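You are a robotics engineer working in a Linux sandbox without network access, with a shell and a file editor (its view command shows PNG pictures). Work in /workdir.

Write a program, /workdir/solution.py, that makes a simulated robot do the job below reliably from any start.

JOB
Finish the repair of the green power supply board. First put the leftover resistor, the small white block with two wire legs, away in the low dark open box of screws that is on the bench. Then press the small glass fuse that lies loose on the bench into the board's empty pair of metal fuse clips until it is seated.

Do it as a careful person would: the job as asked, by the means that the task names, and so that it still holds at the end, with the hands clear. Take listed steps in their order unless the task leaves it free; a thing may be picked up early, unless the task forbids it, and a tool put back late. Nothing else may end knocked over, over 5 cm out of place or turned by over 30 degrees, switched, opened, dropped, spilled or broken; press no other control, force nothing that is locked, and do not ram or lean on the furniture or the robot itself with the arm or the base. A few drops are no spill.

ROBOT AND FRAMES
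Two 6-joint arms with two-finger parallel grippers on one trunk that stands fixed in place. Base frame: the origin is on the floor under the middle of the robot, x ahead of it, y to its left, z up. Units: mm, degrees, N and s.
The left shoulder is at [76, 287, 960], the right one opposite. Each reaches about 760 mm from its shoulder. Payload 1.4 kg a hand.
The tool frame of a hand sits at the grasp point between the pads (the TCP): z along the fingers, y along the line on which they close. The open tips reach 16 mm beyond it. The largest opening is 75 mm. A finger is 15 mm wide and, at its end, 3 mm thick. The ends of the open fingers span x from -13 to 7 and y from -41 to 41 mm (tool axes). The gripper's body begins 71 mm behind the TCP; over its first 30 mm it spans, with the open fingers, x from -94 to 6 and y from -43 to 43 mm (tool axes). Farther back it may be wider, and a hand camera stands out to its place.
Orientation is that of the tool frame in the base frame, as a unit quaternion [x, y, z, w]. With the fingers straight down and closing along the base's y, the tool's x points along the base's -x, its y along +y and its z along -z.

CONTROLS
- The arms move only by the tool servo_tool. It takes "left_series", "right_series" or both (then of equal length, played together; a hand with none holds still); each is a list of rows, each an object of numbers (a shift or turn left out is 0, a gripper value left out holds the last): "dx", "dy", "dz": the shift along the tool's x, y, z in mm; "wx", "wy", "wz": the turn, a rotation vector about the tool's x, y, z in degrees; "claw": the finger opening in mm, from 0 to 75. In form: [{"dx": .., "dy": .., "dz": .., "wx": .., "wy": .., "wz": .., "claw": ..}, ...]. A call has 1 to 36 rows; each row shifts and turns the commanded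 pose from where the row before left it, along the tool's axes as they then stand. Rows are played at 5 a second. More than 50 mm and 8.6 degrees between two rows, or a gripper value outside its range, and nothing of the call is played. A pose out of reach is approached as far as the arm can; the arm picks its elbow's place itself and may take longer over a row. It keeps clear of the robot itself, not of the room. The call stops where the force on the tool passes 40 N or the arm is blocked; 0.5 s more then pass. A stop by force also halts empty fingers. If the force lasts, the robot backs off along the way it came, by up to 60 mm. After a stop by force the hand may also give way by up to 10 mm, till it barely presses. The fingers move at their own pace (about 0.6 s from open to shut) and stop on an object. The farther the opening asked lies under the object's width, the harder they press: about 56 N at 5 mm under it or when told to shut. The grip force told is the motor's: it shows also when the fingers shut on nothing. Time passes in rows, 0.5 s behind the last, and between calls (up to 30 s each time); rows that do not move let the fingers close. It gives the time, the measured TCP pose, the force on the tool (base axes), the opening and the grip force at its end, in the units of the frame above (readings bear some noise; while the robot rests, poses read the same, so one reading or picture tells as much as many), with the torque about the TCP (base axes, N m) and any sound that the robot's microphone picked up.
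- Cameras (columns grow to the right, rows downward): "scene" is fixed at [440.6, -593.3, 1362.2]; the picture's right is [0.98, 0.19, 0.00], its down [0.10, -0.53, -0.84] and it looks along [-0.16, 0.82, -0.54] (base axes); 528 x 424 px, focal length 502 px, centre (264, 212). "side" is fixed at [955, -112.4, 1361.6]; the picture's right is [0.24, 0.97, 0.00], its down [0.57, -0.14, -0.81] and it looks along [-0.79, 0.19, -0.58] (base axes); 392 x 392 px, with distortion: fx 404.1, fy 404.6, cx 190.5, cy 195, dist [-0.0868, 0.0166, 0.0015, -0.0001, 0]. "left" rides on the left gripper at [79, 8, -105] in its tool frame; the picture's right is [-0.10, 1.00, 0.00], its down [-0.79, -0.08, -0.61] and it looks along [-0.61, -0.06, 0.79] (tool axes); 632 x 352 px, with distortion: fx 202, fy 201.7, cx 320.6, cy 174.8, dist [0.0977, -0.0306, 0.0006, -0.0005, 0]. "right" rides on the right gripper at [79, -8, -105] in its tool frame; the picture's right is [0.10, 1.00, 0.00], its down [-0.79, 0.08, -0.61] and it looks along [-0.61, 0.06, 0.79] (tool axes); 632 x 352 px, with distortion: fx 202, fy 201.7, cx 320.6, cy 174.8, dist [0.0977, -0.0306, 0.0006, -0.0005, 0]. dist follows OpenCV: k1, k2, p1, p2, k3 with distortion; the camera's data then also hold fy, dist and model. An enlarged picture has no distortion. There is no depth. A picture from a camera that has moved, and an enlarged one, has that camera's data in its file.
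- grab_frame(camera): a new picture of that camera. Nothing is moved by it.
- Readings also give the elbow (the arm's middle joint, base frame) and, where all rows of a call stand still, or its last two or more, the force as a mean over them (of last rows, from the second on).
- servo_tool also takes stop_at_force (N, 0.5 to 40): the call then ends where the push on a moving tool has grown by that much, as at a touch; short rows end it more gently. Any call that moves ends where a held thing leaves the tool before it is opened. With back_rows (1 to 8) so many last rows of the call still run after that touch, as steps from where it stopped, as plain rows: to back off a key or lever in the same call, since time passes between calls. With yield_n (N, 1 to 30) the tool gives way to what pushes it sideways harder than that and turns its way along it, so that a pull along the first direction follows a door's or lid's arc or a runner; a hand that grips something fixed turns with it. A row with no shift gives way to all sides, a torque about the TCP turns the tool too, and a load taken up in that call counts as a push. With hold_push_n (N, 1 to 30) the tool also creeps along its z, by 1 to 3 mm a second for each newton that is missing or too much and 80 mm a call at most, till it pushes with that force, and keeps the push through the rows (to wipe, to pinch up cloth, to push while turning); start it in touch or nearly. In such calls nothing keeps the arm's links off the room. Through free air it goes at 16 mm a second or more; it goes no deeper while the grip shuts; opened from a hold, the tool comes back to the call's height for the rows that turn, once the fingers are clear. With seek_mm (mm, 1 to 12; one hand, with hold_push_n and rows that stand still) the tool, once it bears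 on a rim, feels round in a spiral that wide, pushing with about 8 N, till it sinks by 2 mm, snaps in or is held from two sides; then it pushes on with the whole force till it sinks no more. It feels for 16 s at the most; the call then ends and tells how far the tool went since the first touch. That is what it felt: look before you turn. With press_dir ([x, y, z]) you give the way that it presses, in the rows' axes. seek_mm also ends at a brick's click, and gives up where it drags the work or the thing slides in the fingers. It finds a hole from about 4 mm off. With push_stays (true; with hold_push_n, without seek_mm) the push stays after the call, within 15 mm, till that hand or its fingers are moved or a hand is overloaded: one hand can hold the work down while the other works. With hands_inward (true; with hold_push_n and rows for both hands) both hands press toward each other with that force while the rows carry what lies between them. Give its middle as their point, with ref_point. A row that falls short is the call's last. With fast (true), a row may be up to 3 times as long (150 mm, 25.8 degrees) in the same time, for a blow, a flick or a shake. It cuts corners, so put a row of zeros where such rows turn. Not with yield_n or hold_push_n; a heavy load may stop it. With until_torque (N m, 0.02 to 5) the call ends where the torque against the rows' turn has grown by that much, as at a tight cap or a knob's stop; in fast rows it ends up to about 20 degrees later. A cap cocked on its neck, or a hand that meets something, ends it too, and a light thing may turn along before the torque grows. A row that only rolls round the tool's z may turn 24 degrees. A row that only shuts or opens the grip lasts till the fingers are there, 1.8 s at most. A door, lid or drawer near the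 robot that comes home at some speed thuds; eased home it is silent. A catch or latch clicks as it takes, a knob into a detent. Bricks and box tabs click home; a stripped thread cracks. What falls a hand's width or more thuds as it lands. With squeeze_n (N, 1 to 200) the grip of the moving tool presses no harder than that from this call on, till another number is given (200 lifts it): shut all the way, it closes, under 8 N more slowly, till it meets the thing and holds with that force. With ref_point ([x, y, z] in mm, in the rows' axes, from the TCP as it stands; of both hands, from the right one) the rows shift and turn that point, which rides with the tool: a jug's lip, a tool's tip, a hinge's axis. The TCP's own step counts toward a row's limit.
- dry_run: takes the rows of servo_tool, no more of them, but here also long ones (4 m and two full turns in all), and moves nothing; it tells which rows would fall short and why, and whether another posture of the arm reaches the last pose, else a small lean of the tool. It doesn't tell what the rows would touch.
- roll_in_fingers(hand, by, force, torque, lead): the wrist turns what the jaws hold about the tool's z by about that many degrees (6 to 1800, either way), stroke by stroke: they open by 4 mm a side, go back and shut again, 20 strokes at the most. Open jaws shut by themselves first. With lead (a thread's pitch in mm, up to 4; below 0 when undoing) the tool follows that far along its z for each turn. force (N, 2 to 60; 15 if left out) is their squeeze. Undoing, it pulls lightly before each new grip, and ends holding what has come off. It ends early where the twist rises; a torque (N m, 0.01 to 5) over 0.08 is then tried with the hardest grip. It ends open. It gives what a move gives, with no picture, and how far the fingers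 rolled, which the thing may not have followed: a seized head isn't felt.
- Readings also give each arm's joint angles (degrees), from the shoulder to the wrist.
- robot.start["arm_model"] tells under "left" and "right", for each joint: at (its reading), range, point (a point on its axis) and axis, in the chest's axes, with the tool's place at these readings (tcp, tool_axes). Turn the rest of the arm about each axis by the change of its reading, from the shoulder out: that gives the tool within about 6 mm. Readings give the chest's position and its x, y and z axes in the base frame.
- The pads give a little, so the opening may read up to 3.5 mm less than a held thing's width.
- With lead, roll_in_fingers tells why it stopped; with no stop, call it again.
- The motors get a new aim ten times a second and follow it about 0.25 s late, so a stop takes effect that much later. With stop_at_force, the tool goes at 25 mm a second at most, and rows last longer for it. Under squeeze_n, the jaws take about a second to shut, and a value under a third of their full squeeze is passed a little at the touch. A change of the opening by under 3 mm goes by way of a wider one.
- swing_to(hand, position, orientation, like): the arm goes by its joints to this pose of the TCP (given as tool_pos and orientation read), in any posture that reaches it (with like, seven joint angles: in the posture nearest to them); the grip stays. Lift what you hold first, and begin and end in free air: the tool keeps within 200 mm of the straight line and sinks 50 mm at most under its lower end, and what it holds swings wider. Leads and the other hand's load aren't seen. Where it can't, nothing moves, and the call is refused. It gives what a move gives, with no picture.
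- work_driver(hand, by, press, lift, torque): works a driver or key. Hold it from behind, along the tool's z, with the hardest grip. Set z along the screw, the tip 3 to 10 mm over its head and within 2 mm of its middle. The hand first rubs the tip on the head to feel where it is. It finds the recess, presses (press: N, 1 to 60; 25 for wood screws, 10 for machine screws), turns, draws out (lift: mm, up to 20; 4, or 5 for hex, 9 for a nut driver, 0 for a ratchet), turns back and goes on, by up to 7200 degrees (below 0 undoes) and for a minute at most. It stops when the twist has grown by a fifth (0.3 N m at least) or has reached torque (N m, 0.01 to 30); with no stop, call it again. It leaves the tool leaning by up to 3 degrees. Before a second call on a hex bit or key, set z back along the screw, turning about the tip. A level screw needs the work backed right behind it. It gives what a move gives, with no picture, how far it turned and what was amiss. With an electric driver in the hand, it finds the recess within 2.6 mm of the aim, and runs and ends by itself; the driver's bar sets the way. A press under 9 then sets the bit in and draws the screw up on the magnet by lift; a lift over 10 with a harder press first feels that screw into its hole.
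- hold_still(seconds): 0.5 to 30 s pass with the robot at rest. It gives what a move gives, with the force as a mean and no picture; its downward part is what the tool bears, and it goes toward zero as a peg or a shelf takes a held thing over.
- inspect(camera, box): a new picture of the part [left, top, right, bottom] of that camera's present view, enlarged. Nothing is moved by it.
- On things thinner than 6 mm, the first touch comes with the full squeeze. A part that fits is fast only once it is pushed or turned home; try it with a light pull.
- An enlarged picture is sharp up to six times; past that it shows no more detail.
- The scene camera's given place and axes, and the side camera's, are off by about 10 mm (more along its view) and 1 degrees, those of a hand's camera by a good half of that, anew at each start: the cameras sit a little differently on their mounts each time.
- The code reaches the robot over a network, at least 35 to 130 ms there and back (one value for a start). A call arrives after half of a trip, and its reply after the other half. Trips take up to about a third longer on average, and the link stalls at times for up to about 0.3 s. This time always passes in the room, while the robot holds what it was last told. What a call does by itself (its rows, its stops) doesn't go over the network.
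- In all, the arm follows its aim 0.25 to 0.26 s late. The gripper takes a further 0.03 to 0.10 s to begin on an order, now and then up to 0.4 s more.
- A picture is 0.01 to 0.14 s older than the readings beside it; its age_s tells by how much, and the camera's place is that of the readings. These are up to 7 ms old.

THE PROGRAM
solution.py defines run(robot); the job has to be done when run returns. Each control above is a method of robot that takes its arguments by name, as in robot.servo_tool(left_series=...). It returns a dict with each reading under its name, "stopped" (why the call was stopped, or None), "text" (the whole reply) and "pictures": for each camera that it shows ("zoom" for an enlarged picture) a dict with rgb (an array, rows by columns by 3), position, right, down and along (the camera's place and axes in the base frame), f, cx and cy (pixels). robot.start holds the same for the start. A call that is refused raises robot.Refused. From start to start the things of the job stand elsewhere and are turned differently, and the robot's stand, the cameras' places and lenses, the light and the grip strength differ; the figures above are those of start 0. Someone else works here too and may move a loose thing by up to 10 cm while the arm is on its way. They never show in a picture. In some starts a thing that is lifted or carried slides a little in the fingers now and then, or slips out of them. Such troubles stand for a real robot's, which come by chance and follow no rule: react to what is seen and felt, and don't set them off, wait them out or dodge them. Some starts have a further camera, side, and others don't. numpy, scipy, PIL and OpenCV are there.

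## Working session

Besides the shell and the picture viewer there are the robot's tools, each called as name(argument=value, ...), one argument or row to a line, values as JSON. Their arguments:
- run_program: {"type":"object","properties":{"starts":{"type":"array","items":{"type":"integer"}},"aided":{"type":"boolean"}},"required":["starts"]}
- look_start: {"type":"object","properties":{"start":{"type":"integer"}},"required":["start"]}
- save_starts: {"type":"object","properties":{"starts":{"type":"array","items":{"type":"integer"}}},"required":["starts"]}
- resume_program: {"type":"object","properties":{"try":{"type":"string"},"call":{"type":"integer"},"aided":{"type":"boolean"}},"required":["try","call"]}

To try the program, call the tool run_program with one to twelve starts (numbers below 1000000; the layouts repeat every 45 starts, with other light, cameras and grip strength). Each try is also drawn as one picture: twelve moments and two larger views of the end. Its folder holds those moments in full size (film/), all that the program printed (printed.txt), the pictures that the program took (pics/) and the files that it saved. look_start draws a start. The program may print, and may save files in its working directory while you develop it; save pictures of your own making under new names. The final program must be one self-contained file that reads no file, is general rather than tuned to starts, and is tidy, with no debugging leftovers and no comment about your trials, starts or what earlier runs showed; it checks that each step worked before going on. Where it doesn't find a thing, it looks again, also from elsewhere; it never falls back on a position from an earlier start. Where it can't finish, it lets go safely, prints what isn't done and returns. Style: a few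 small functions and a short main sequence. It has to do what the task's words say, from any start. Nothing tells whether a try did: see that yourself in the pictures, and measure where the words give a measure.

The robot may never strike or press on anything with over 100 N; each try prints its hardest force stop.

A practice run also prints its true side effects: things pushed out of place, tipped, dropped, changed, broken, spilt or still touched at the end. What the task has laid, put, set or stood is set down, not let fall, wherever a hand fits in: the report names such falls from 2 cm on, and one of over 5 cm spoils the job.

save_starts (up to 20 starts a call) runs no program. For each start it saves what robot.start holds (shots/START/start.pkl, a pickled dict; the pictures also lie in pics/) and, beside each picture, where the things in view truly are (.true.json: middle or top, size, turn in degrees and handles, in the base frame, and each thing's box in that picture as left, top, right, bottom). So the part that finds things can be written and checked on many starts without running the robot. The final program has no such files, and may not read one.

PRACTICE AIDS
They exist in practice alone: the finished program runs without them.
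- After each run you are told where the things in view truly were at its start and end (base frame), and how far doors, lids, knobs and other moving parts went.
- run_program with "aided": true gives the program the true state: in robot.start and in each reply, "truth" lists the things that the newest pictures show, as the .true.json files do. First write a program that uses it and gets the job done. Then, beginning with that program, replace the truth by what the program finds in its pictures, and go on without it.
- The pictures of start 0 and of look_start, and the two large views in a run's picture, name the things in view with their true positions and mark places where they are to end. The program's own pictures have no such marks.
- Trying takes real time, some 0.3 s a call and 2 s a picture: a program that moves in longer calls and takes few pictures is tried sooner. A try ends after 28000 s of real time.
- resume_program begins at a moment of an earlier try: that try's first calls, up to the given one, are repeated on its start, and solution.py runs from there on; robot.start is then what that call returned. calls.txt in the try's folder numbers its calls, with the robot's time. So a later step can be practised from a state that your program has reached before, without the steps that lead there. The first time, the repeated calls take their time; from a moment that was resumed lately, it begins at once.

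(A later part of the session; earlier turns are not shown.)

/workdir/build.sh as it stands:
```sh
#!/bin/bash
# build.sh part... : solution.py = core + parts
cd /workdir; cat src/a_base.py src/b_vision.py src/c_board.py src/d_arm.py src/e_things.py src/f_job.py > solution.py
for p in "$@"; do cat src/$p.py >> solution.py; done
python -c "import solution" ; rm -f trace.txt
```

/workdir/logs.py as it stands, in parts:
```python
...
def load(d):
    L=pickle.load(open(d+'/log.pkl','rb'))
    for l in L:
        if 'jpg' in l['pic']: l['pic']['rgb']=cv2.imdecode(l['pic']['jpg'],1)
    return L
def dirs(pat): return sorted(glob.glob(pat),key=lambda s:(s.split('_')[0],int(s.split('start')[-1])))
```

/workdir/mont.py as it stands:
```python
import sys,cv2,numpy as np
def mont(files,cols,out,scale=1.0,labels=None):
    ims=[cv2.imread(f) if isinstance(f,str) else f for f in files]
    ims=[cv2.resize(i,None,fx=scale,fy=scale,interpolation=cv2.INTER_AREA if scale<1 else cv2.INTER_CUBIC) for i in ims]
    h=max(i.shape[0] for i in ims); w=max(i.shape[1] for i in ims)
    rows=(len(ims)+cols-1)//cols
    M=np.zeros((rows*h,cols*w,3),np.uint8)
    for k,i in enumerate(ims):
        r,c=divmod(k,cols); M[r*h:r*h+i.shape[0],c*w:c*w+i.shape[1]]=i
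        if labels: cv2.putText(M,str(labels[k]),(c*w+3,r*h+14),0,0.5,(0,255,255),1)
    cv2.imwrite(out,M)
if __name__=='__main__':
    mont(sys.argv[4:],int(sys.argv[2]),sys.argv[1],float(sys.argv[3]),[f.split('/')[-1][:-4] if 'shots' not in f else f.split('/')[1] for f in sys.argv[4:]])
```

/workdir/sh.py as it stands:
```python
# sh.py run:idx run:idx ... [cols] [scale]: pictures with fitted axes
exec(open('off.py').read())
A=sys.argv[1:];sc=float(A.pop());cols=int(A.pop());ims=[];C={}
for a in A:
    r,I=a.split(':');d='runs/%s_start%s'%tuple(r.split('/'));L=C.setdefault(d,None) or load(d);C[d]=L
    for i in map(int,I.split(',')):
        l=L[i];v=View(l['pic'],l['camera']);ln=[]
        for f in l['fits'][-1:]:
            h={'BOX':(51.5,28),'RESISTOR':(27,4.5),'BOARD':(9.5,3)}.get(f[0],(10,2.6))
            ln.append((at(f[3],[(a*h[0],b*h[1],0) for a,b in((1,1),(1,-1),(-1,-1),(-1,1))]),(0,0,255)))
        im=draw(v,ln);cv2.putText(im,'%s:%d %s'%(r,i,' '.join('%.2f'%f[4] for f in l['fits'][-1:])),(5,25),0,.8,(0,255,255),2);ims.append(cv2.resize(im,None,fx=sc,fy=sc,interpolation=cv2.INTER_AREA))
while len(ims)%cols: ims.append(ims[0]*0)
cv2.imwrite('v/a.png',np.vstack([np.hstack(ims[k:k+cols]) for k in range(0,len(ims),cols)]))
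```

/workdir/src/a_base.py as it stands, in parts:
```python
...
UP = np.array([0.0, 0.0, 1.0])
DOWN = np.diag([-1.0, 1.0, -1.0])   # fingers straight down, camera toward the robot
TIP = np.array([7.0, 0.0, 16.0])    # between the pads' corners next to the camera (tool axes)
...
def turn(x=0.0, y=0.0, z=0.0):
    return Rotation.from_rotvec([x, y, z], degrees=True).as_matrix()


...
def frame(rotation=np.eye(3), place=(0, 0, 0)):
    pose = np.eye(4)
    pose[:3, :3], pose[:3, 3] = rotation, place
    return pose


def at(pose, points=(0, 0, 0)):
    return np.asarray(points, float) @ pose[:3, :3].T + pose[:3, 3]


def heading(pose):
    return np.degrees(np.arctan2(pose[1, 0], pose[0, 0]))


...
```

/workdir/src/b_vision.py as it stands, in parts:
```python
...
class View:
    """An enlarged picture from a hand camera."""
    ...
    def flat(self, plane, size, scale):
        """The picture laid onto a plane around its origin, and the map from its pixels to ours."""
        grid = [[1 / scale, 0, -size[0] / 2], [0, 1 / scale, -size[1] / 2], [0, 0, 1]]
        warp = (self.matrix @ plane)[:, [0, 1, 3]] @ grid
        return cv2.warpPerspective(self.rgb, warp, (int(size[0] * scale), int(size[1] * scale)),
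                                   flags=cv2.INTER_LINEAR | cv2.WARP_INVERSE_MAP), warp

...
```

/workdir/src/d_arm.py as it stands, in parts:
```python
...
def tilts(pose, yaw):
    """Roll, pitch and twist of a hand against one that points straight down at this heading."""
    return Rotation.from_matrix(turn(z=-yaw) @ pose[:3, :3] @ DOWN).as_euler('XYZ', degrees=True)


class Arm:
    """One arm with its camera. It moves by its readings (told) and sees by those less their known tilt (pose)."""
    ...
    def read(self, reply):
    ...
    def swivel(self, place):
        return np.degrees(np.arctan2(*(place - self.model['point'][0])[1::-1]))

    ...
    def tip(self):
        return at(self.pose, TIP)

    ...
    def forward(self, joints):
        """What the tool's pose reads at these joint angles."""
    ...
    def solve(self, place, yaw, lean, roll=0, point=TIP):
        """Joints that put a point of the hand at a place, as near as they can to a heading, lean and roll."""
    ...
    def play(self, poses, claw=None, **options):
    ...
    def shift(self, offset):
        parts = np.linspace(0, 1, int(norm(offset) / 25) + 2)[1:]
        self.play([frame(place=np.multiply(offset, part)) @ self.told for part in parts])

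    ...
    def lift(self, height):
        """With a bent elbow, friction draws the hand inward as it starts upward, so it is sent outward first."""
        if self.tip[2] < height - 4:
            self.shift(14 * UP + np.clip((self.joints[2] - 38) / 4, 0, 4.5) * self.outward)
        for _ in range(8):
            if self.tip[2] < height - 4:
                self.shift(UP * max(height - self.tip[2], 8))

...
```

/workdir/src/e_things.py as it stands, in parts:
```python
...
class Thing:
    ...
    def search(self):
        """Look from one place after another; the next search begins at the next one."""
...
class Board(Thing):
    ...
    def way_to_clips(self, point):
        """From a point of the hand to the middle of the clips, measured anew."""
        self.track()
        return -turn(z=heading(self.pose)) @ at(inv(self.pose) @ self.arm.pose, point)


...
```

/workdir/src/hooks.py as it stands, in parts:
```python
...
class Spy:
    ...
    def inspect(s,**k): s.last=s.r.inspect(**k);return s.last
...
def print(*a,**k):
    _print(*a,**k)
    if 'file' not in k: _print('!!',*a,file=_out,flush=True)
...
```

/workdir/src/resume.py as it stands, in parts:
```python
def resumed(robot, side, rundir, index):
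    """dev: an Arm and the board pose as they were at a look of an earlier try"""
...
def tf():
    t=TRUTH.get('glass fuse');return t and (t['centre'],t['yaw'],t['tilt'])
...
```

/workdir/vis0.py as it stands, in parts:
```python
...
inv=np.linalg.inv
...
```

```bash
cd /workdir
cat off.py logs.py; cat > comp.py <<'E'
exec(open('off.py').read())
import glob,re
np.set_printoptions(precision=2,suppress=True,linewidth=200)
K=np.array([80,80,80,10,10,10.])
for d in sorted(glob.glob('runs/036_*')):
    n=int(d.split('start')[-1]);st=pickle.load(open(f'shots/{n}/start.pkl','rb'))
    class R: start=st
    A=Arm(R(),'right');L=load(d);T=open(d+'/trace.txt').read().split('\n')
    for i,t in enumerate(T):
        if '.stroke' not in t: continue
        k=int(re.search(r'#(\d+)',T[i-1]).group(1));l=L[k];A.tilt=l['tilt'];p=l['pose']
        yaw=heading(p@frame(DOWN));ro,pi,_=tilts(p,yaw);q,e=A.solve(at(p,TIP),yaw,-pi,ro)
        here=A.forward(q);J=np.array([(at(A.forward(q+s),TIP)-at(here,TIP)) for s in np.eye(6)]).T*.0573
        C=J@np.diag(1/K)@J.T*1000
        dd,got=[np.array(x.split(),float) for x in re.findall(r'\[([^]]*)\]',t)[:2]]
        b0=l['fits'][-1][3];l1=L[k+1];b1=l1['fits'][-1][3]
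        sl=turn(z=heading(b0))@(at(inv(b1)@l1['pose'],TIP)-at(inv(b0)@p,TIP))
        Rr=turn(z=-A.swivel(at(p,TIP)))
        pred=dd-C[:,2]/C[2,2]*(dd[2]-sl[2])
        f=[[x['centre'] for x in m['truth'] if 'fuse' in x['name']] for m in (l,l1)]
        print(n,'lean %.0f head-sw %.0f'%(-pi,yaw-A.swivel(at(p,TIP))),'Czz %.1f'%C[2,2],'slant',(Rr@C[:,2]/C[2,2])[:2],'pred',(Rr@pred)[:2],'seen',(Rr@sl)[:2],'F %.1f'%((sl[2]-dd[2])/C[2,2]),re.search(r'F \[([^]]*)\]',t).group(1).split()[2],f)
E
./build.sh; python comp.py
```

```text
# offline helpers
import sys,os,pickle
from logs import *
from mont import mont
for f in 'a_base b_vision c_board d_arm'.split(): exec(open(f'/workdir/src/{f}.py').read())
np.set_printoptions(precision=1,suppress=True,linewidth=200)
def collect(pat,regex,name):
    out=[]
    for d in dirs(pat):
        T={}
        for i,l in enumerate(load(d)):
            for t in l['truth'] or []: T[t['name']]=t
            if re.search(regex,l['tag']): l=dict(l,T=dict(T),id=d[5:8]+'/'+d.split('start')[-1]+':%d'%i);l['pic'].pop('jpg',0);out.append(l)
    pickle.dump(out,open(f'/tmp/{name}.pkl','wb'));return out
def get(name): return pickle.load(open(f'/tmp/{name}.pkl','rb'))
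def px(view,P):
    q=np.c_[np.atleast_2d(P),np.ones(len(np.atleast_2d(P)))]@view.matrix.T;return q[:,:2]/q[:,2:]
def draw(view,lines,im=None):
    im=np.ascontiguousarray(view.rgb.astype(np.uint8)[...,::-1]) if im is None else im
    for P,c in lines: cv2.polylines(im,[np.int32(px(view,P)*16)],True,c,1,cv2.LINE_AA,4)
    return im
import pickle,glob,cv2,re,numpy as np
def load(d):
    L=pickle.load(open(d+'/log.pkl','rb'))
    for l in L:
        if 'jpg' in l['pic']: l['pic']['rgb']=cv2.imdecode(l['pic']['jpg'],1)
    return L
def dirs(pat): return sorted(glob.glob(pat),key=lambda s:(s.split('_')[0],int(s.split('start')[-1])))
1 lean 40 head-sw 31 Czz 7.5 slant [0.64 0.02] pred [4.65 0.6 ] seen [1.39 0.6 ] F 2.7 3.6 [[[631.0, -35.0, 819.0]], [[632.0, -33.0, 819.0]]]
1 lean 41 head-sw 31 Czz 7.7 slant [0.64 0.02] pred [2.56 0.86] seen [ 3.87 -2.47] F 3.2 6.2 [[[632.0, -34.0, 819.0]], [[632.0, -33.0, 819.0]]]
1 lean 41 head-sw 31 Czz 7.7 slant [0.65 0.02] pred [7.13 0.47] seen [5.31 1.45] F 4.7 6.1 [[[630.0, -36.0, 819.0]], [[631.0, -35.0, 819.0]]]
13 lean 23 head-sw 59 Czz 2.8 slant [0.86 0.06] pred [7.94 1.61] seen [-0.72  0.74] F 7.3 12. [[[413.0, -81.0, 819.0]], [[413.0, -80.0, 819.0]]]
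14 lean 24 head-sw -45 Czz 3.0 slant [ 1.01 -0.1 ] pred [12.37 -1.85] seen [0.59 0.16] F 6.8 11.9 [[[415.0, -102.0, 819.0]], [[415.0, -102.0, 819.0]]]
15 lean 23 head-sw -45 Czz 4.2 slant [ 0.7  -0.06] pred [ 5.77 -0.76] seen [0.85 0.11] F 4.9 6.6 [[[483.0, -21.0, 819.0]], [[483.0, -21.0, 819.0]]]
16 lean 23 head-sw 34 Czz 4.1 slant [0.8  0.04] pred [6.82 0.58] seen [1.06 0.02] F 4.8 9.4 [[[443.0, 9.0, 819.0]], [[443.0, 10.0, 819.0]]]
16 lean 23 head-sw 34 Czz 4.1 slant [0.8  0.04] pred [9.41 1.15] seen [0.72 0.14] F 6.7 9.5 [[[442.0, 9.0, 819.0]], [[443.0, 10.0, 819.0]]]
16 lean 23 head-sw 34 Czz 4.1 slant [0.8  0.04] pred [11.7   2.03] seen [0.23 0.18] F 8.6 14.4 [[[442.0, 8.0, 819.0]], [[443.0, 9.0, 819.0]]]
17 lean 22 head-sw -14 Czz 4.4 slant [ 0.65 -0.01] pred [ 3.77 -0.36] seen [ 0.04 -0.34] F 4.7 4.2 [[[478.0, 29.0, 819.0]], [[479.0, 30.0, 819.0]]]
18 lean 24 head-sw -48 Czz 4.0 slant [ 0.81 -0.06] pred [ 6.6  -1.19] seen [-1.84 -0.29] F 5.1 9.3 [[[448.0, -25.0, 819.0]], [[448.0, -25.0, 819.0]]]
19 lean 23 head-sw -32 Czz 4.2 slant [ 0.65 -0.06] pred [ 4.58 -1.02] seen [1.03 0.  ] F 4.9 5.9 [[[534.0, -99.0, 819.0]], [[534.0, -99.0, 819.0]]]
20 lean 23 head-sw -39 Czz 4.5 slant [ 0.71 -0.05] pred [ 5.7  -1.04] seen [-0.02  0.02] F 4.5 4.9 [[[444.0, 49.0, 819.0]], [[444.0, 49.0, 819.0]]]
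22 lean 24 head-sw 11 Czz 3.6 slant [0.97 0.01] pred [11.12  0.23] seen [1.55 0.04] F 5.6 10.1 [[[441.0, -71.0, 819.0]], [[442.0, -70.0, 819.0]]]
24 lean 23 head-sw -24 Czz 4.3 slant [ 0.79 -0.03] pred [ 7.47 -0.34] seen [ 0.38 -0.13] F 4.9 6.8 [[[457.0, 5.0, 819.0]], [[458.0, 6.0, 819.0]]]
```

```bash
cd /workdir; cat > src/x8.py <<'E'

def _run(robot):
    A,B=resumed(robot,'right','036_start1',105)
    def show(k):
        m=B.way_to_clips(TIP);rel=inv(B.pose)@A.pose
        print(k,at(rel,TIP),tilts(rel,0),A.F,tf(),A.snapped);return m
    m=show(0)-turn(z=heading(B.pose))@(1.4,0,0)
    touch=frame(place=m*(.6,.6,1)+7*UP)@A.told;d=-32*(UP+.62*A.outward)
    A.play([touch,frame(place=d)@touch]);show(1)
    A.shift(-.7*d);show(2)
    A.lift(A.tip[2]+30);show(3)
E
./build.sh hooks resume x8
```

```text
(no output)
```

resume_program(
  try="036_start1",
  call=232,
  aided=true,
)

```text
start 1: the program ran to its end; ended at 168 s after 9 calls; force stops 0; side effects: none; picture: runs/040_start1/film.png
truly, at the start (base frame, mm): power resistor middle [424.0, 61.0, 784.0], turned 142.0 degrees; box of wood screws middle [579.0, 188.0, 806.0], turned -82.0 degrees; power supply board middle [587.0, -22.0, 813.0], turned 55.0 degrees; glass fuse middle [490.0, -180.0, 783.0], turned -90.0 degrees; fan rotor middle [582.0, -18.0, 797.0], turned to -0.0 degrees (shut 0.0, open 360.0)
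truly, at the end (base frame, mm): box of wood screws middle [579.0, 188.0, 806.0], turned -82.0 degrees; power supply board middle [587.0, -22.0, 813.0], turned 55.0 degrees; glass fuse middle [631.0, -35.0, 819.0], turned -125.0 degrees; fan rotor middle [582.0, -18.0, 797.0], turned to 0.0 degrees (shut 0.0, open 360.0); board wire middle [684.0, 21.0, 790.0]; board wire middle [680.0, 29.0, 790.0]; air gun hose middle [777.0, -106.0, 811.0]; air heat knob middle [866.0, 36.0, 848.0], turned to 0.0 degrees (shut 0.0, open 270.0); iron cord middle [802.0, -211.0, 788.0]; air flow knob middle [884.0, -11.0, 848.0], turned to 135.0 degrees (shut 0.0, open 270.0); air switch middle [886.0, 11.0, 809.0], turned to -12.0 degrees (shut -12.0, open 12.0); iron heat knob middle [901.0, -58.0, 848.0], turned to 0.0 degrees (shut 0.0, open 270.0); iron switch middle [900.0, -26.0, 809.0], turned to -12.0 degrees (shut -12.0, open 12.0); test probe middle [941.0, 133.0, 787.0], turned 11.0 degrees; hot air gun middle [1000.0, -87.0, 896.0], turned 21.0 degrees; alcohol spray bottle trigger middle [949.0, -200.0, 960.0], turned to -0.0 degrees (shut 0.0, open 20.0)
truly, parts that move: fan rotor turns from 0 (shut) to 360 (open) degrees: -0 at the start, -0 to -0 on the way, 0 at the end; air heat knob turns from 0 (shut) to 270 (open) degrees: 0 at the start, 0 to 0 on the way, 0 at the end; air flow knob turns from 0 (shut) to 270 (open) degrees: 135 at the start, 135 to 135 on the way, 135 at the end; air switch turns from -12 (shut) to 12 (open) degrees: -12 at the start, -12 to -12 on the way, -12 at the end; iron switch turns from -12 (shut) to 12 (open) degrees: -12 at the start, -12 to -12 on the way, -12 at the end; iron heat knob turns from 0 (shut) to 270 (open) degrees: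 0 at the start, 0 to 0 on the way, 0 at the end; right bench drawer slides from 0 (shut) to 300 (open) mm: 0 at the start, 0 to 0 on the way, 0 at the end; alcohol spray bottle trigger turns from 0 (shut) to 20 (open) degrees: -0 at the start, -0 to -0 on the way, -0 at the end
0 [-2.7  0.5  8. ] [ -5.  -39.9   0.4] [7.3 3.3 0. ] ([631.0, -35.0, 819.0], -124.0, 1) False
1 [-2.5  0.3  7.4] [ -7.7 -44.3   0.2] [9.8 3.3 4. ] ([632.0, -34.0, 819.0], -124.0, 3) False
2 [-3.7  1.2  8.6] [ -5.3 -41.2   0.8] [-15.6  -6.1  -0.5] ([631.0, -35.0, 819.0], -125.0, 0) False
3 [-0.6 -0.3 34.7] [ -5.1 -41.    0.7] [ 2.5  1.4 -0.2] ([631.0, -35.0, 819.0], -125.0, 0) False
```

```bash
cd /workdir; cat > src/x8.py <<'E'

def bend(A,force,K=np.array([80,80,80,10,10,10.])):
    here=A.forward(A.joints)
    lev=np.array([(at(A.forward(A.joints+s),TIP)-at(here,TIP))[2] for s in np.eye(6)])*.0573   # m/rad
    dq=-np.degrees(force*lev/K)
    return dq,A.told@inv(here)@A.forward(A.joints+dq)
def _run(robot):
    A,B=resumed(robot,'right','036_start1',105)
    def show(k):
        m=B.way_to_clips(TIP);rel=inv(B.pose)@A.pose
        print(k,at(rel,TIP),tilts(rel,0),A.F,tf(),A.snapped);return m
    m=show(0)-turn(z=heading(B.pose))@(1.4,0,0)
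    touch=frame(place=m*(.6,.6,1)+7*UP)@A.told;d=-32*(UP+.62*A.outward)
    A.play([touch,frame(place=d)@touch]);show(1)
    for k in range(4):
        A.play([bend(A,1.5)[1]]);show(2+k)
        if A.snapped: break
    for c in ('scene','side'):
        try:
            pic=robot.start['pictures'][c] if c in robot.start['pictures'] else pickle.load(open('/workdir/shots/1/start.pkl','rb'))['pictures'][c]
            r=A.tip-pic['position'];u=pic['cx']+pic['f']*(r@pic['right'])/(r@pic['along']);v=pic['cy']+pic['f']*(r@pic['down'])/(r@pic['along'])
            z=robot.inspect(camera=c,box=[u-50,v-50,u+40,v+25]);cv2.imwrite(c+'.png',z['pictures']['zoom']['rgb'][...,::-1])
        except Exception as e: print(c,e)
E
./build.sh hooks resume x8
```

```text
(no output)
```

resume_program(
  try="036_start1",
  call=232,
  aided=true,
)

```text
start 1: the program ran to its end; ended at 168 s after 10 calls; force stops 0; side effects: fuse is still touched; picture: runs/041_start1/film.png
truly, at the start (base frame, mm): power resistor middle [424.0, 61.0, 784.0], turned 142.0 degrees; box of wood screws middle [579.0, 188.0, 806.0], turned -82.0 degrees; power supply board middle [587.0, -22.0, 813.0], turned 55.0 degrees; glass fuse middle [490.0, -180.0, 783.0], turned -90.0 degrees; fan rotor middle [582.0, -18.0, 797.0], turned to -0.0 degrees (shut 0.0, open 360.0)
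truly, at the end (base frame, mm): box of wood screws middle [579.0, 188.0, 806.0], turned -82.0 degrees; power supply board middle [587.0, -22.0, 813.0], turned 55.0 degrees; glass fuse middle [631.0, -34.0, 819.0], turned -124.0 degrees; fan rotor middle [582.0, -18.0, 797.0], turned to -0.0 degrees (shut 0.0, open 360.0); board wire middle [684.0, 21.0, 790.0]; board wire middle [680.0, 29.0, 790.0]; air gun hose middle [777.0, -106.0, 811.0]; iron cord middle [802.0, -211.0, 788.0]; air heat knob middle [866.0, 36.0, 848.0], turned to 0.0 degrees (shut 0.0, open 270.0); air flow knob middle [884.0, -11.0, 848.0], turned to 135.0 degrees (shut 0.0, open 270.0); air switch middle [886.0, 11.0, 809.0], turned to -12.0 degrees (shut -12.0, open 12.0); iron switch middle [900.0, -26.0, 809.0], turned to -12.0 degrees (shut -12.0, open 12.0); iron heat knob middle [901.0, -58.0, 848.0], turned to 0.0 degrees (shut 0.0, open 270.0); test probe middle [941.0, 133.0, 787.0], turned 11.0 degrees; hot air gun middle [1000.0, -87.0, 896.0], turned 21.0 degrees; right bench drawer middle [581.0, -375.0, 666.0], slid to 0.0 (shut 0.0, open 300.0)
truly, parts that move: fan rotor turns from 0 (shut) to 360 (open) degrees: -0 at the start, -0 to -0 on the way, -0 at the end; air heat knob turns from 0 (shut) to 270 (open) degrees: 0 at the start, 0 to 0 on the way, 0 at the end; air flow knob turns from 0 (shut) to 270 (open) degrees: 135 at the start, 135 to 135 on the way, 135 at the end; air switch turns from -12 (shut) to 12 (open) degrees: -12 at the start, -12 to -12 on the way, -12 at the end; iron switch turns from -12 (shut) to 12 (open) degrees: -12 at the start, -12 to -12 on the way, -12 at the end; iron heat knob turns from 0 (shut) to 270 (open) degrees: 0 at the start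, 0 to 0 on the way, 0 at the end; right bench drawer slides from 0 (shut) to 300 (open) mm: 0 at the start, 0 to 0 on the way, 0 at the end
0 [-2.7  0.5  8. ] [ -5.  -39.9   0.4] [7.3 3.3 0. ] ([631.0, -35.0, 819.0], -124.0, 1) False
1 [-2.7  0.3  7.5] [ -7.6 -44.4   0.3] [9.2 3.3 4. ] ([632.0, -34.0, 819.0], -124.0, 3) False
2 [-1.7  0.5  7.2] [ -8.1 -44.8   0.1] [6.5 2.6 4.8] ([632.0, -34.0, 819.0], -124.0, 4) False
3 [-2.2  0.7  7.1] [ -7.8 -44.6   0.2] [-3.4 -0.4  6.4] ([632.0, -34.0, 819.0], -124.0, 5) False
ine 821, in run
    try: _run(robot)
         ~~~~^^^^^^^
  File "solution.py", line 856, in _run
    A.play([bend(A,1.5)[1]]);show(2+k)
                             ~~~~^^^^^
  File "solution.py", line 850, in show
    m=B.way_to_clips(TIP);rel=inv(B.pose)@A.pose
  File "solution.py", line 548, in way_to_clips
    self.track()
    ~~~~~~~~~~^^
  File "solution.py", line 544, in track
    self.keep(pose, count >= 9)
    ~~~~~~~~~^^^^^^^^^^^^^^^^^^
  File "solution.py", line 504, in keep
    raise Trouble(f'the {self.name} is not where it was')
<run_path>.Trouble: the board is not where it was
```

```bash
cd /workdir; grep -v look runs/041_start1/trace.txt | cut -c1-200 | head -20; python sh.py 041/1:0,3 036/1:100,105 2 1; ls runs/041_start1/film
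```

```text
   #0 BOARD 11 [630.9 -37.  812.4] yaw 52.0 tip [-2.7  0.5  8. ] tilts [ -5.  -39.9   0.4]
!! 0 [-2.7  0.5  8. ] [ -5.  -39.9   0.4] [7.3 3.3 0. ] ([631.0, -35.0, 819.0], -124.0, 1) False
t164.8 r  d [-17.3  -7.9 -33. ] got [-1.2 -1.9 -2.9] tip [629.2 -40.2 818.1] F [9.2 3.3 4. ] w 0.0   
   #1 BOARD 10 [631.3 -37.3 810.8] yaw 52.1 tip [-2.7  0.3  7.5] tilts [ -7.6 -44.4   0.3]
!! 1 [-2.7  0.3  7.5] [ -7.6 -44.4   0.3] [9.2 3.3 4. ] ([632.0, -34.0, 819.0], -124.0, 3) False
t165.8 r  d [ -6.6  -3.2 -11.7] got [-0.6 -0.5 -1. ] tip [629.1 -39.9 817.2] F [6.5 2.6 4.8] w 0.0   
   #2 BOARD 10 [630.3 -37.7 810.1] yaw 52.2 tip [-1.7  0.5  7.2] tilts [ -8.1 -44.8   0.1]
!! 2 [-1.7  0.5  7.2] [ -8.1 -44.8   0.1] [6.5 2.6 4.8] ([632.0, -34.0, 819.0], -124.0, 4) False
t166.7 r  d [ -6.7  -3.3 -11.8] got [-0.5 -1.6 -1.2] tip [628.5 -40.5 816. ] F [-3.4 -0.4  6.4] w 0.0   
   #3 BOARD 11 [630.4 -38.3 809.2] yaw 52.1 tip [-2.2  0.7  7.1] tilts [ -7.8 -44.6   0.2]
!! 3 [-2.2  0.7  7.1] [ -7.8 -44.6   0.2] [-3.4 -0.4  6.4] ([632.0, -34.0, 819.0], -124.0, 5) False
t167.9 r  d [ -6.6  -3.3 -11.7] got [-0.8 -1.  -1. ] tip [628.  -40.7 815.4] F [-10.1  -3.5   9.2] w 0.0   
   #4 BOARD 8 [630.5 -37.4 808.2] yaw 51.9 tip [-3.4  0.3  7.4] tilts [ -7.4 -44.4   0.6]
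!! ine 821, in run
    try: _run(robot)
         ~~~~^^^^^^^
  File "solution.py", line 856, in _run
    A.play([bend(A,1.5)[1]]);show(2+k)
                             ~~~~^^^^^
  File "solution.py", line 850, in show
00_163s.png
01_163s.png
02_163s.png
03_163s.png
04_163s.png
05_163s.png
06_168s.png
07_168s.png
08_168s.png
09_168s.png
10_168s.png
11_168s.png
```

View /workdir/v/a.png

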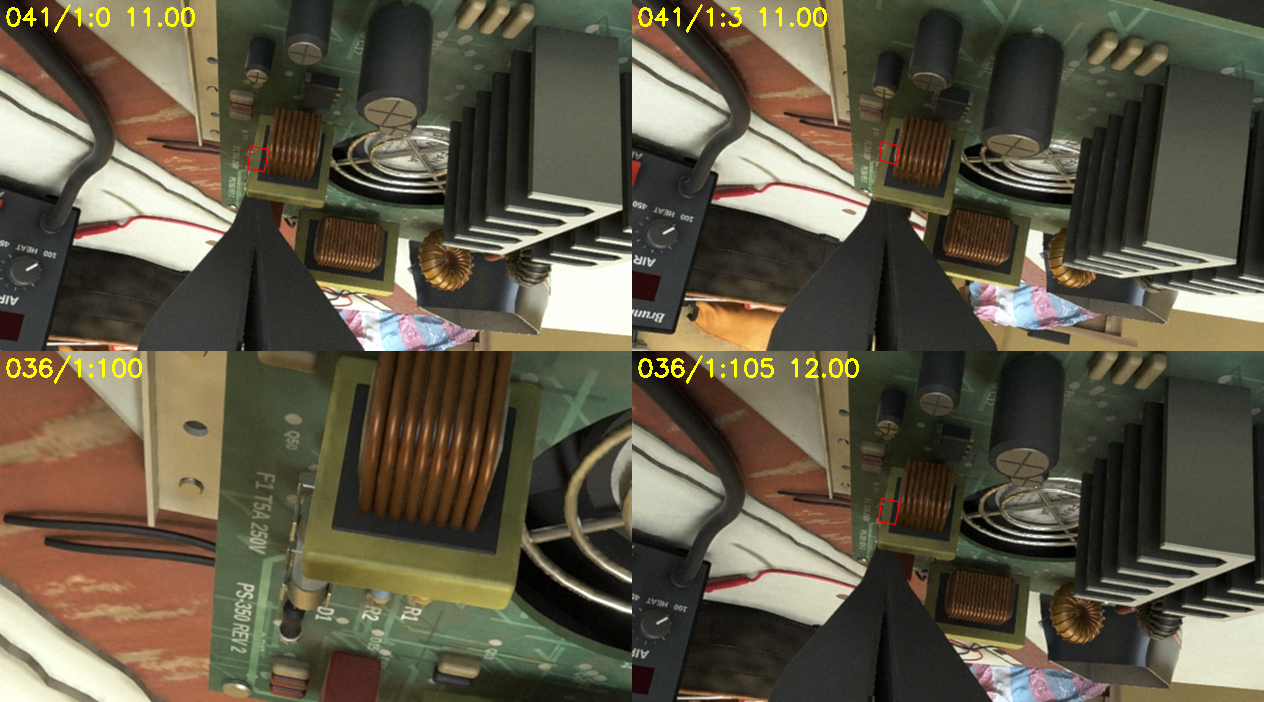

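```bash
cd /workdir; cat > trf.py <<'E'
exec(open('off.py').read())
ims=[]
for d,sel in (('runs/036_start1',None),('runs/036_start16',None),('runs/036_start13',None),('runs/036_start15',None)):
    L=load(d);c=[(i,l) for i,l in enumerate(L) if l['fits'] and l['fits'][-1][0]=='BOARD' and l['fits'][-1][4]>11]
    for i,l in (c[0],c[2]):
        b=l['fits'][-1][3];v=View(l['pic'],l['camera']);e=at(inv(b),v.eye);print(d,i,e)
        im,_=v.flat(b@frame(place=(-20,8,0)),(80,60),4);im=np.ascontiguousarray(im[::-1,:,::-1].astype(np.uint8))
        for x in range(-60,21,10): cv2.line(im,((x+60)*4,0),((x+60)*4,6),(0,255,255));cv2.putText(im,str(x),((x+60)*4-8,18),0,.35,(0,255,255))
        for y in range(-20,38,10): cv2.line(im,(0,(38-y)*4),(6,(38-y)*4),(0,255,255));cv2.putText(im,str(y),(8,(38-y)*4+4),0,.35,(0,255,255))
        cv2.putText(im,str(np.round(e).astype(int)),(5,232),0,.5,(255,255,255))
        ims.append(im)
cv2.imwrite('v/a.png',cv2.resize(np.vstack([np.hstack(ims[:4]),np.hstack(ims[4:])]),None,fx=1.3,fy=1.3))
E
python trf.py
```

```text
runs/036_start1 55 [-223.6  255.6  279.7]
runs/036_start1 84 [-141.6    2.   101.9]
runs/036_start16 43 [ 112.  -124.1  265.1]
runs/036_start16 72 [123.8   2.5 132.7]
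runs/036_start13 53 [ -16.1 -116.5  262.3]
runs/036_start13 82 [111.2  -1.5 140.8]
runs/036_start15 51 [-175.2  -90.7  279.5]
runs/036_start15 81 [-124.9   -6.8  141.4]
```

View /workdir/v/a.png

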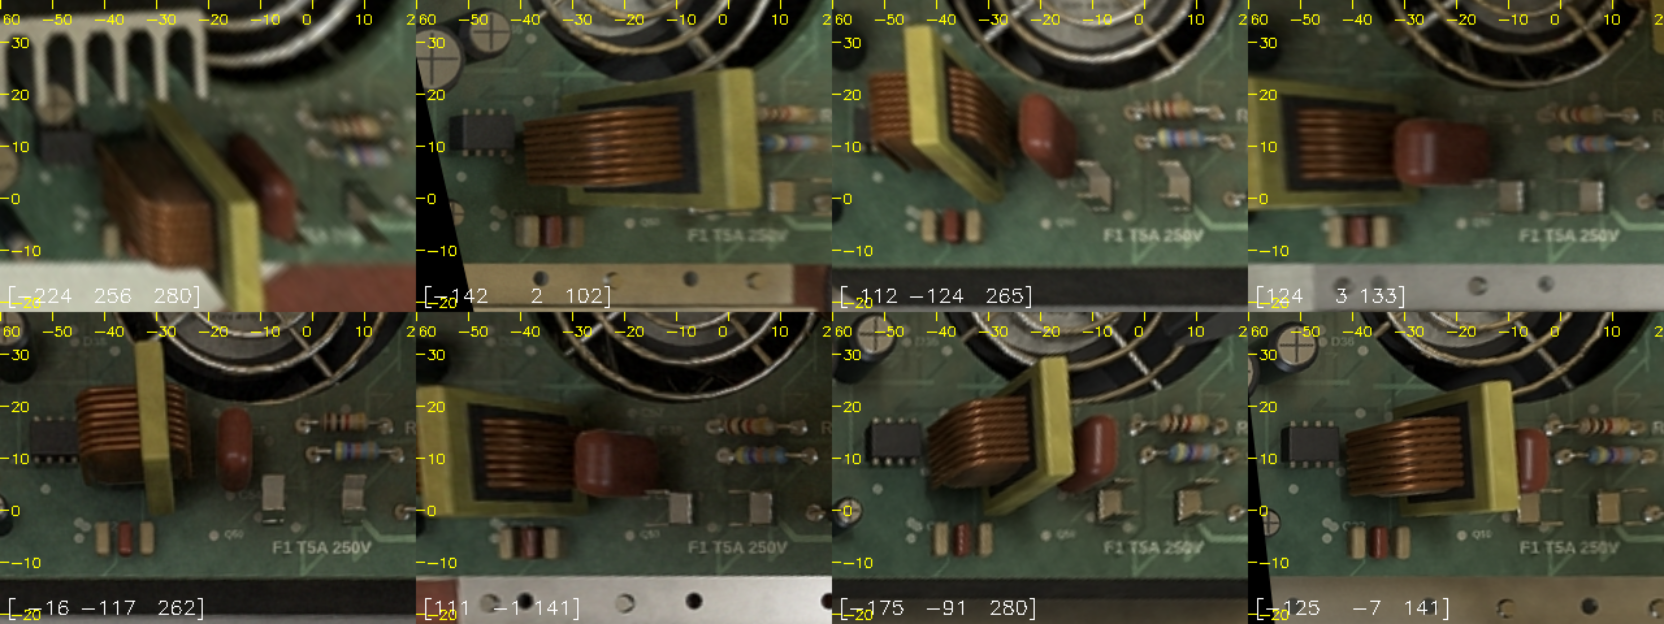

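```bash
cd /workdir; cat > rel.py <<'E'
import glob,re,sys,numpy as np
from logs import dirs
for pat in sys.argv[1:]:
  for d in dirs(pat):
    try: T=open(d+'/trace.txt').read().split('\n')
    except: continue
    tr=[t for t in T if "' fuse'" in t and "'board'" in t]
    if not tr: continue
    g=lambda t,n:re.search(r"\('%s', \[([^]]*)\], ([-\d.]+), (\d+)"%n,t).groups()
    b,f=g(tr[-1],'board'),g(tr[-1],' fuse');y=np.radians(float(b[1]));dv=np.array(eval(f[0]))-eval(b[0])
    R=np.array([[np.cos(y),np.sin(y)],[-np.sin(y),np.cos(y)]])
    k=[i for i,t in enumerate(T) if 'snap' in t and 'heard' in t]
    tl=[t for t in T[:k[0] if k else None] if 'tilts' in t][-1]
    print(d[5:],'snap' if k else '----','board',b[1],'rel yaw %.0f'%((float(f[1])-float(b[1])+90)%360-90),'tilt',f[2],np.round(R@dv[:2],1),tl[tl.index('tip'):][:60])
E
python rel.py 'runs/032_*' 'runs/035_*' 'runs/036_*'
```

```text
032_start1 ---- board 55.0 rel yaw 181 tilt 45 [ 19.6 -43.7] tip [-10.4   5.6  35.6] tilts [ -3.9 -40.    1.2]
032_start4 ---- board -24.0 rel yaw 178 tilt 11 [ 18.2 -43.3] tip [-6.8 -5.1 32.1] tilts [ -2.3 -23.1   0.8]
032_start6 snap board 163.0 rel yaw 0 tilt 0 [ 14.4 -43.7] tip [-0.  -2.2  8.9] tilts [  4.8 -28.7  -0.6]
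032_start7 snap board 112.0 rel yaw 180 tilt 0 [ 13.8 -43.3] tip [-1.6 -1.3 10.4] tilts [ -7.5 -25.6   0.5]
032_start11 snap board -54.0 rel yaw 0 tilt 0 [ 14.1 -43.6] tip [ 2.5 -0.6  8.5] tilts [  1.9 -23.4   0.4]
032_start12 snap board 95.0 rel yaw 180 tilt 0 [ 14.3 -43.4] tip [-2.5  0.7  8.1] tilts [ -9.6 -29.9   0.4]
032_start25 ---- board 91.0 rel yaw 182 tilt 13 [ 14.2 -46.3] tip [-3.3 -2.9  5.8] tilts [-12.2 -35.6   0.4] fuse [ 1.  -2
032_start34 ---- board 107.0 rel yaw 180 tilt 90 [ 16.9 -43.9] tip [-2.3 -2.9 35.4] tilts [-13.8 -29.9   0.2]
035_start1 ---- board 59.0 rel yaw 183 tilt 45 [ 21.8 -44.1] tip [ 0.6 -0.3 34.3] tilts [ -9.2 -40.8  -5.4]
035_start2 snap board 32.0 rel yaw 180 tilt 0 [ 15.2 -43.7] tip [-2.2 -0.5 12.2] tilts [ -0.7 -21.9   0.1]
035_start3 snap board 146.0 rel yaw 1 tilt 0 [ 14.7 -43.2] tip [ 2.9 -0.2 10. ] tilts [  1.2 -24.1  -0.2]
035_start4 snap board -23.0 rel yaw 181 tilt 0 [ 14.3 -43.9] tip [-2.8 -0.3 12.5] tilts [ -0.8 -23.4  -0. ]
035_start23 snap board 80.0 rel yaw 180 tilt 0 [ 13.9 -44.3] tip [-1.3 -0.3 12.6] tilts [ -5.  -32.5   0.1]
035_start25 snap board 92.0 rel yaw 180 tilt 0 [ 13.5 -44.5] tip [-2.   1.5  9.6] tilts [ -9.9 -33.3   0.6]
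035_start28 snap board -9.0 rel yaw 180 tilt 0 [ 14.1 -44.3] tip [ 2.3  4.1 26.8] tilts [  0.  -25.1  -0.4]
035_start34 snap board 107.0 rel yaw 180 tilt 0 [ 15.  -43.3] tip [-1.5 -0.2 12.7] tilts [-14.8 -29.5   0.5]
036_start1 ---- board 55.0 rel yaw 180 tilt 45 [ 13.  -44.6] tip [-8.1  6.9 35.7] tilts [ -4.9 -40.6   0.8]
036_start13 snap board -91.0 rel yaw 1 tilt 0 [ 14.8 -43.7] tip [ 2.4  1.3 11.7] tilts [ -0.9 -21.9  -0. ]
036_start14 snap board -17.0 rel yaw 180 tilt 0 [ 14.4 -43.7] tip [-3.3 -1.  11.5] tilts [  1.5 -24.    0.3]
036_start15 snap board -10.0 rel yaw 180 tilt 0 [ 13.9 -44.3] tip [-2.5 -1.  12.3] tilts [ -1.6 -22.5  -0.1]
036_start16 ---- board -103.0 rel yaw 0 tilt 45 [ 14.2 -43.9] tip [13.1 -8.3 31.5] tilts [  0.3 -21.   -0.2]
036_start17 snap board -158.0 rel yaw 1 tilt 0 [ 14.3 -44.6] tip [ 1.7 -0.3 12.9] tilts [ -0.  -22.   -0.2]
036_start18 snap board 170.0 rel yaw 0 tilt 0 [ 12.9 -44.4] tip [ 1.6 -0.8 12.3] tilts [ -0.5 -23.6  -0.1]
036_start19 snap board -8.0 rel yaw 180 tilt 0 [ 13.3 -44.6] tip [-2.5 -0.6 10.5] tilts [ -0.4 -22.3  -0.1]
036_start20 snap board -177.0 rel yaw 0 tilt 0 [ 14.7 -43.8] tip [ 2.8 -0.1 10.4] tilts [ -0.9 -22.7  -0.4]
036_start21 snap board 70.0 rel yaw 180 tilt 0 [ 13.9 -43.9] tip [ 1.  -2.5 13.8] tilts [  1.1 -22.5  -0.3]
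036_start22 snap board -140.0 rel yaw 0 tilt 0 [ 13.8 -44.2] tip [ 3.1 -0.1 10.2] tilts [  0.2 -23.6  -0.5]
036_start24 snap board -167.0 rel yaw 0 tilt 0 [ 13.4 -44.1] tip [ 2.4  0.3 11.2] tilts [ -0.1 -22.9  -0.3]
```

```bash
cd /workdir; cat > src/x8.py <<'E'

def _run(robot):
    A,B=resumed(robot,'right','036_start1',105)
    def show(k):
        try: m=B.way_to_clips(TIP)
        except Trouble: m=0
        rel=inv(B.pose)@A.pose
        print(k,at(rel,TIP),tilts(rel,0),A.F,tf(),A.snapped);return m
    m=show(0)-turn(z=heading(B.pose))@(1.4,0,0)
    touch=frame(place=m*(.6,.6,1)+7*UP)@A.told;d=-36*(UP+.62*A.outward)
    A.play([touch,frame(place=d)@touch]);show(1)
    for k in range(6):
        if A.snapped: break
        A.shift(turn(z=heading(B.pose))@(-2,0,-1));show(2+k)
    A.shift(-.7*d)
E
./build.sh hooks resume x8
```

```text
(no output)
```

resume_program(
  try="036_start1",
  call=232,
  aided=true,
)

```text
start 1: the program ran to its end; ended at 172 s after 17 calls; force stops 0; side effects: psu is still touched; picture: runs/042_start1/film.png
truly, at the start (base frame, mm): power resistor middle [424.0, 61.0, 784.0], turned 142.0 degrees; box of wood screws middle [579.0, 188.0, 806.0], turned -82.0 degrees; power supply board middle [587.0, -22.0, 813.0], turned 55.0 degrees; glass fuse middle [490.0, -180.0, 783.0], turned -90.0 degrees; fan rotor middle [582.0, -18.0, 797.0], turned to -0.0 degrees (shut 0.0, open 360.0)
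truly, at the end (base frame, mm): box of wood screws middle [579.0, 188.0, 806.0], turned -82.0 degrees; power supply board middle [586.0, -22.0, 813.0], turned 55.0 degrees; glass fuse middle [630.0, -36.0, 819.0], turned -125.0 degrees; fan rotor middle [581.0, -19.0, 797.0], turned to -0.0 degrees (shut 0.0, open 360.0); board wire middle [684.0, 20.0, 790.0]; board wire middle [680.0, 28.0, 790.0]; air gun hose middle [777.0, -106.0, 811.0]; iron cord middle [802.0, -211.0, 788.0]; air heat knob middle [866.0, 36.0, 848.0], turned to 0.0 degrees (shut 0.0, open 270.0); air flow knob middle [884.0, -11.0, 848.0], turned to 135.0 degrees (shut 0.0, open 270.0); air switch middle [886.0, 11.0, 809.0], turned to -12.0 degrees (shut -12.0, open 12.0); iron switch middle [900.0, -26.0, 809.0], turned to -12.0 degrees (shut -12.0, open 12.0); iron heat knob middle [901.0, -58.0, 848.0], turned to 0.0 degrees (shut 0.0, open 270.0); test probe middle [941.0, 133.0, 787.0], turned 11.0 degrees; right bench drawer middle [581.0, -375.0, 666.0], slid to 0.0 (shut 0.0, open 300.0); hot air gun middle [1000.0, -87.0, 896.0], turned 21.0 degrees
truly, parts that move: fan rotor turns from 0 (shut) to 360 (open) degrees: -0 at the start, -0 to -0 on the way, -0 at the end; air heat knob turns from 0 (shut) to 270 (open) degrees: 0 at the start, 0 to 0 on the way, 0 at the end; air flow knob turns from 0 (shut) to 270 (open) degrees: 135 at the start, 135 to 135 on the way, 135 at the end; air switch turns from -12 (shut) to 12 (open) degrees: -12 at the start, -12 to -12 on the way, -12 at the end; iron switch turns from -12 (shut) to 12 (open) degrees: -12 at the start, -12 to -12 on the way, -12 at the end; iron heat knob turns from 0 (shut) to 270 (open) degrees: 0 at the start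, 0 to 0 on the way, 0 at the end; right bench drawer slides from 0 (shut) to 300 (open) mm: 0 at the start, 0 to 0 on the way, 0 at the end
0 [-2.6  0.6  8. ] [ -4.9 -39.9   0.5] [7.3 3.3 0. ] ([631.0, -35.0, 819.0], -124.0, 1) False
1 [-2.   0.6  7.2] [ -8.3 -45.   -0. ] [8.9 3.  4.6] ([632.0, -34.0, 819.0], -124.0, 3) False
2 [-1.6  0.6  7.2] [ -8.4 -45.7   0.1] [6.4 2.9 4. ] ([632.0, -34.0, 819.0], -124.0, 5) False
3 [-1.4  0.6  7.2] [ -8.4 -45.9   0.1] [3.8 3.2 5.8] ([632.0, -34.0, 819.0], -124.0, 5) False
4 [-1.6  0.7  7.3] [ -8.5 -46.3   0.3] [6.4 3.5 3.8] ([632.0, -34.0, 819.0], -124.0, 5) False
5 [-1.7  0.7  7.3] [ -8.6 -46.5   0.4] [4.9 2.7 3.8] ([632.0, -34.0, 819.0], -124.0, 5) False
6 [-1.8  0.8  7.2] [ -8.9 -46.9   0.3] [6.3 3.7 3.8] ([632.0, -34.0, 819.0], -124.0, 5) False
7 [-2.5  0.9  7.3] [ -8.9 -47.2   0.5] [5.1 4.  3.4] ([631.0, -35.0, 819.0], -124.0, 5) False
```

```bash
cd /workdir; cat > src/x8.py <<'E'

def bend(A,force,K=np.array([80,80,80,10,10,10.])):
    here=A.forward(A.joints)
    lev=np.array([(at(A.forward(A.joints+s),TIP)-at(here,TIP))[2] for s in np.eye(6)])*.0573   # m/rad
    dq=-np.degrees(force*lev/K)
    return dq,A.told@inv(here)@A.forward(A.joints+dq)
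def _run(robot):
    A,B=resumed(robot,'right','036_start1',105)
    def show(k):
        try: m=B.way_to_clips(TIP)
        except Trouble: m=0
        rel=inv(B.pose)@A.pose
        print(k,at(rel,TIP),tilts(rel,0),A.F,tf(),A.snapped);return m
    m=show(0)-turn(z=heading(B.pose))@(1.4,0,0)
    touch=frame(place=m*(.6,.6,1)+7*UP)@A.told;d=-10*(UP+.75*A.outward)
    A.play([touch,frame(place=d)@touch]);show(1)
    for k in range(4):
        if A.snapped: break
        A.play([bend(A,2)[1]]);show(2+k)
    for k in range(5):
        if A.snapped: break
        A.shift(turn(z=heading(B.pose))@(-3,0,0));show(12+k)
E
./build.sh hooks resume x8
```

```text
(no output)
```

resume_program(
  try="036_start1",
  call=232,
  aided=true,
)

```text
start 1: the program ran to its end; ended at 174 s after 22 calls; force stops 0; side effects: psu is still touched; fuse is still touched; picture: runs/043_start1/film.png
truly, at the start (base frame, mm): power resistor middle [424.0, 61.0, 784.0], turned 142.0 degrees; box of wood screws middle [579.0, 188.0, 806.0], turned -82.0 degrees; power supply board middle [587.0, -22.0, 813.0], turned 55.0 degrees; glass fuse middle [490.0, -180.0, 783.0], turned -90.0 degrees; fan rotor middle [582.0, -18.0, 797.0], turned to -0.0 degrees (shut 0.0, open 360.0)
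truly, at the end (base frame, mm): box of wood screws middle [579.0, 188.0, 806.0], turned -82.0 degrees; power supply board middle [587.0, -22.0, 813.0], turned 55.0 degrees; glass fuse middle [630.0, -36.0, 819.0], turned -125.0 degrees; fan rotor middle [582.0, -18.0, 797.0], turned to -0.0 degrees (shut 0.0, open 360.0); board wire middle [684.0, 21.0, 790.0]; board wire middle [680.0, 29.0, 790.0]; air gun hose middle [777.0, -106.0, 811.0]; iron cord middle [802.0, -211.0, 788.0]; air heat knob middle [866.0, 36.0, 848.0], turned to 0.0 degrees (shut 0.0, open 270.0); air flow knob middle [884.0, -11.0, 848.0], turned to 135.0 degrees (shut 0.0, open 270.0); air switch middle [886.0, 11.0, 809.0], turned to -12.0 degrees (shut -12.0, open 12.0); iron switch middle [900.0, -26.0, 809.0], turned to -12.0 degrees (shut -12.0, open 12.0); iron heat knob middle [901.0, -58.0, 848.0], turned to 0.0 degrees (shut 0.0, open 270.0); test probe middle [941.0, 133.0, 787.0], turned 11.0 degrees; right bench drawer middle [581.0, -375.0, 666.0], slid to 0.0 (shut 0.0, open 300.0); hot air gun middle [1000.0, -87.0, 896.0], turned 21.0 degrees
truly, parts that move: fan rotor turns from 0 (shut) to 360 (open) degrees: -0 at the start, -0 to -0 on the way, -0 at the end; air heat knob turns from 0 (shut) to 270 (open) degrees: 0 at the start, 0 to 0 on the way, 0 at the end; air flow knob turns from 0 (shut) to 270 (open) degrees: 135 at the start, 135 to 135 on the way, 135 at the end; air switch turns from -12 (shut) to 12 (open) degrees: -12 at the start, -12 to -12 on the way, -12 at the end; iron switch turns from -12 (shut) to 12 (open) degrees: -12 at the start, -12 to -12 on the way, -12 at the end; iron heat knob turns from 0 (shut) to 270 (open) degrees: 0 at the start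, 0 to 0 on the way, 0 at the end; right bench drawer slides from 0 (shut) to 300 (open) mm: 0 at the start, 0 to 0 on the way, 0 at the end
0 [-2.6  0.6  8. ] [ -4.9 -39.9   0.5] [7.3 3.3 0. ] ([631.0, -35.0, 819.0], -124.0, 1) False
1 [-3.   0.3  7.9] [ -6.  -41.4   0.4] [13.1  4.7  1.5] ([631.0, -34.0, 819.0], -124.0, 4) False
2 [-3.   0.5  7.7] [ -5.8 -41.5   0.5] [6.7 2.5 1.6] ([631.0, -35.0, 819.0], -124.0, 5) False
3 [-4.3  0.9  7.5] [ -5.7 -41.2   0.6] [1.9 1.4 4. ] ([630.0, -35.0, 819.0], -125.0, 6) False
4 [-3.7  0.9  7.1] [ -6.  -41.5   0.4] [6.9 2.7 6.7] ([630.0, -35.0, 819.0], -125.0, 4) False
5 [-4.4  0.8  7.3] [ -5.6 -41.4   0.7] [2.2 2.2 7.8] ([630.0, -35.0, 819.0], -125.0, 5) False
12 [-4.1  1.2  7. ] [ -6.1 -41.9   0.4] [4.9 1.9 8. ] ([630.0, -35.0, 819.0], -125.0, 5) False
13 [-4.4  1.2  6.9] [ -6.3 -42.3   0.4] [7.1 3.1 6.6] ([630.0, -36.0, 819.0], -125.0, 5) False
14 [-4.4  1.2  7. ] [ -6.6 -42.8   0.6] [6.7 2.5 7.8] ([630.0, -36.0, 819.0], -125.0, 5) False
15 [-4.4  1.2  7. ] [ -6.7 -43.3   0.8] [7.  4.8 6.5] ([630.0, -36.0, 819.0], -125.0, 5) False
16 [-4.7  1.7  7.3] [ -6.7 -43.8   1.1] [11.7  6.   5.4] ([630.0, -36.0, 819.0], -125.0, 5) False
```

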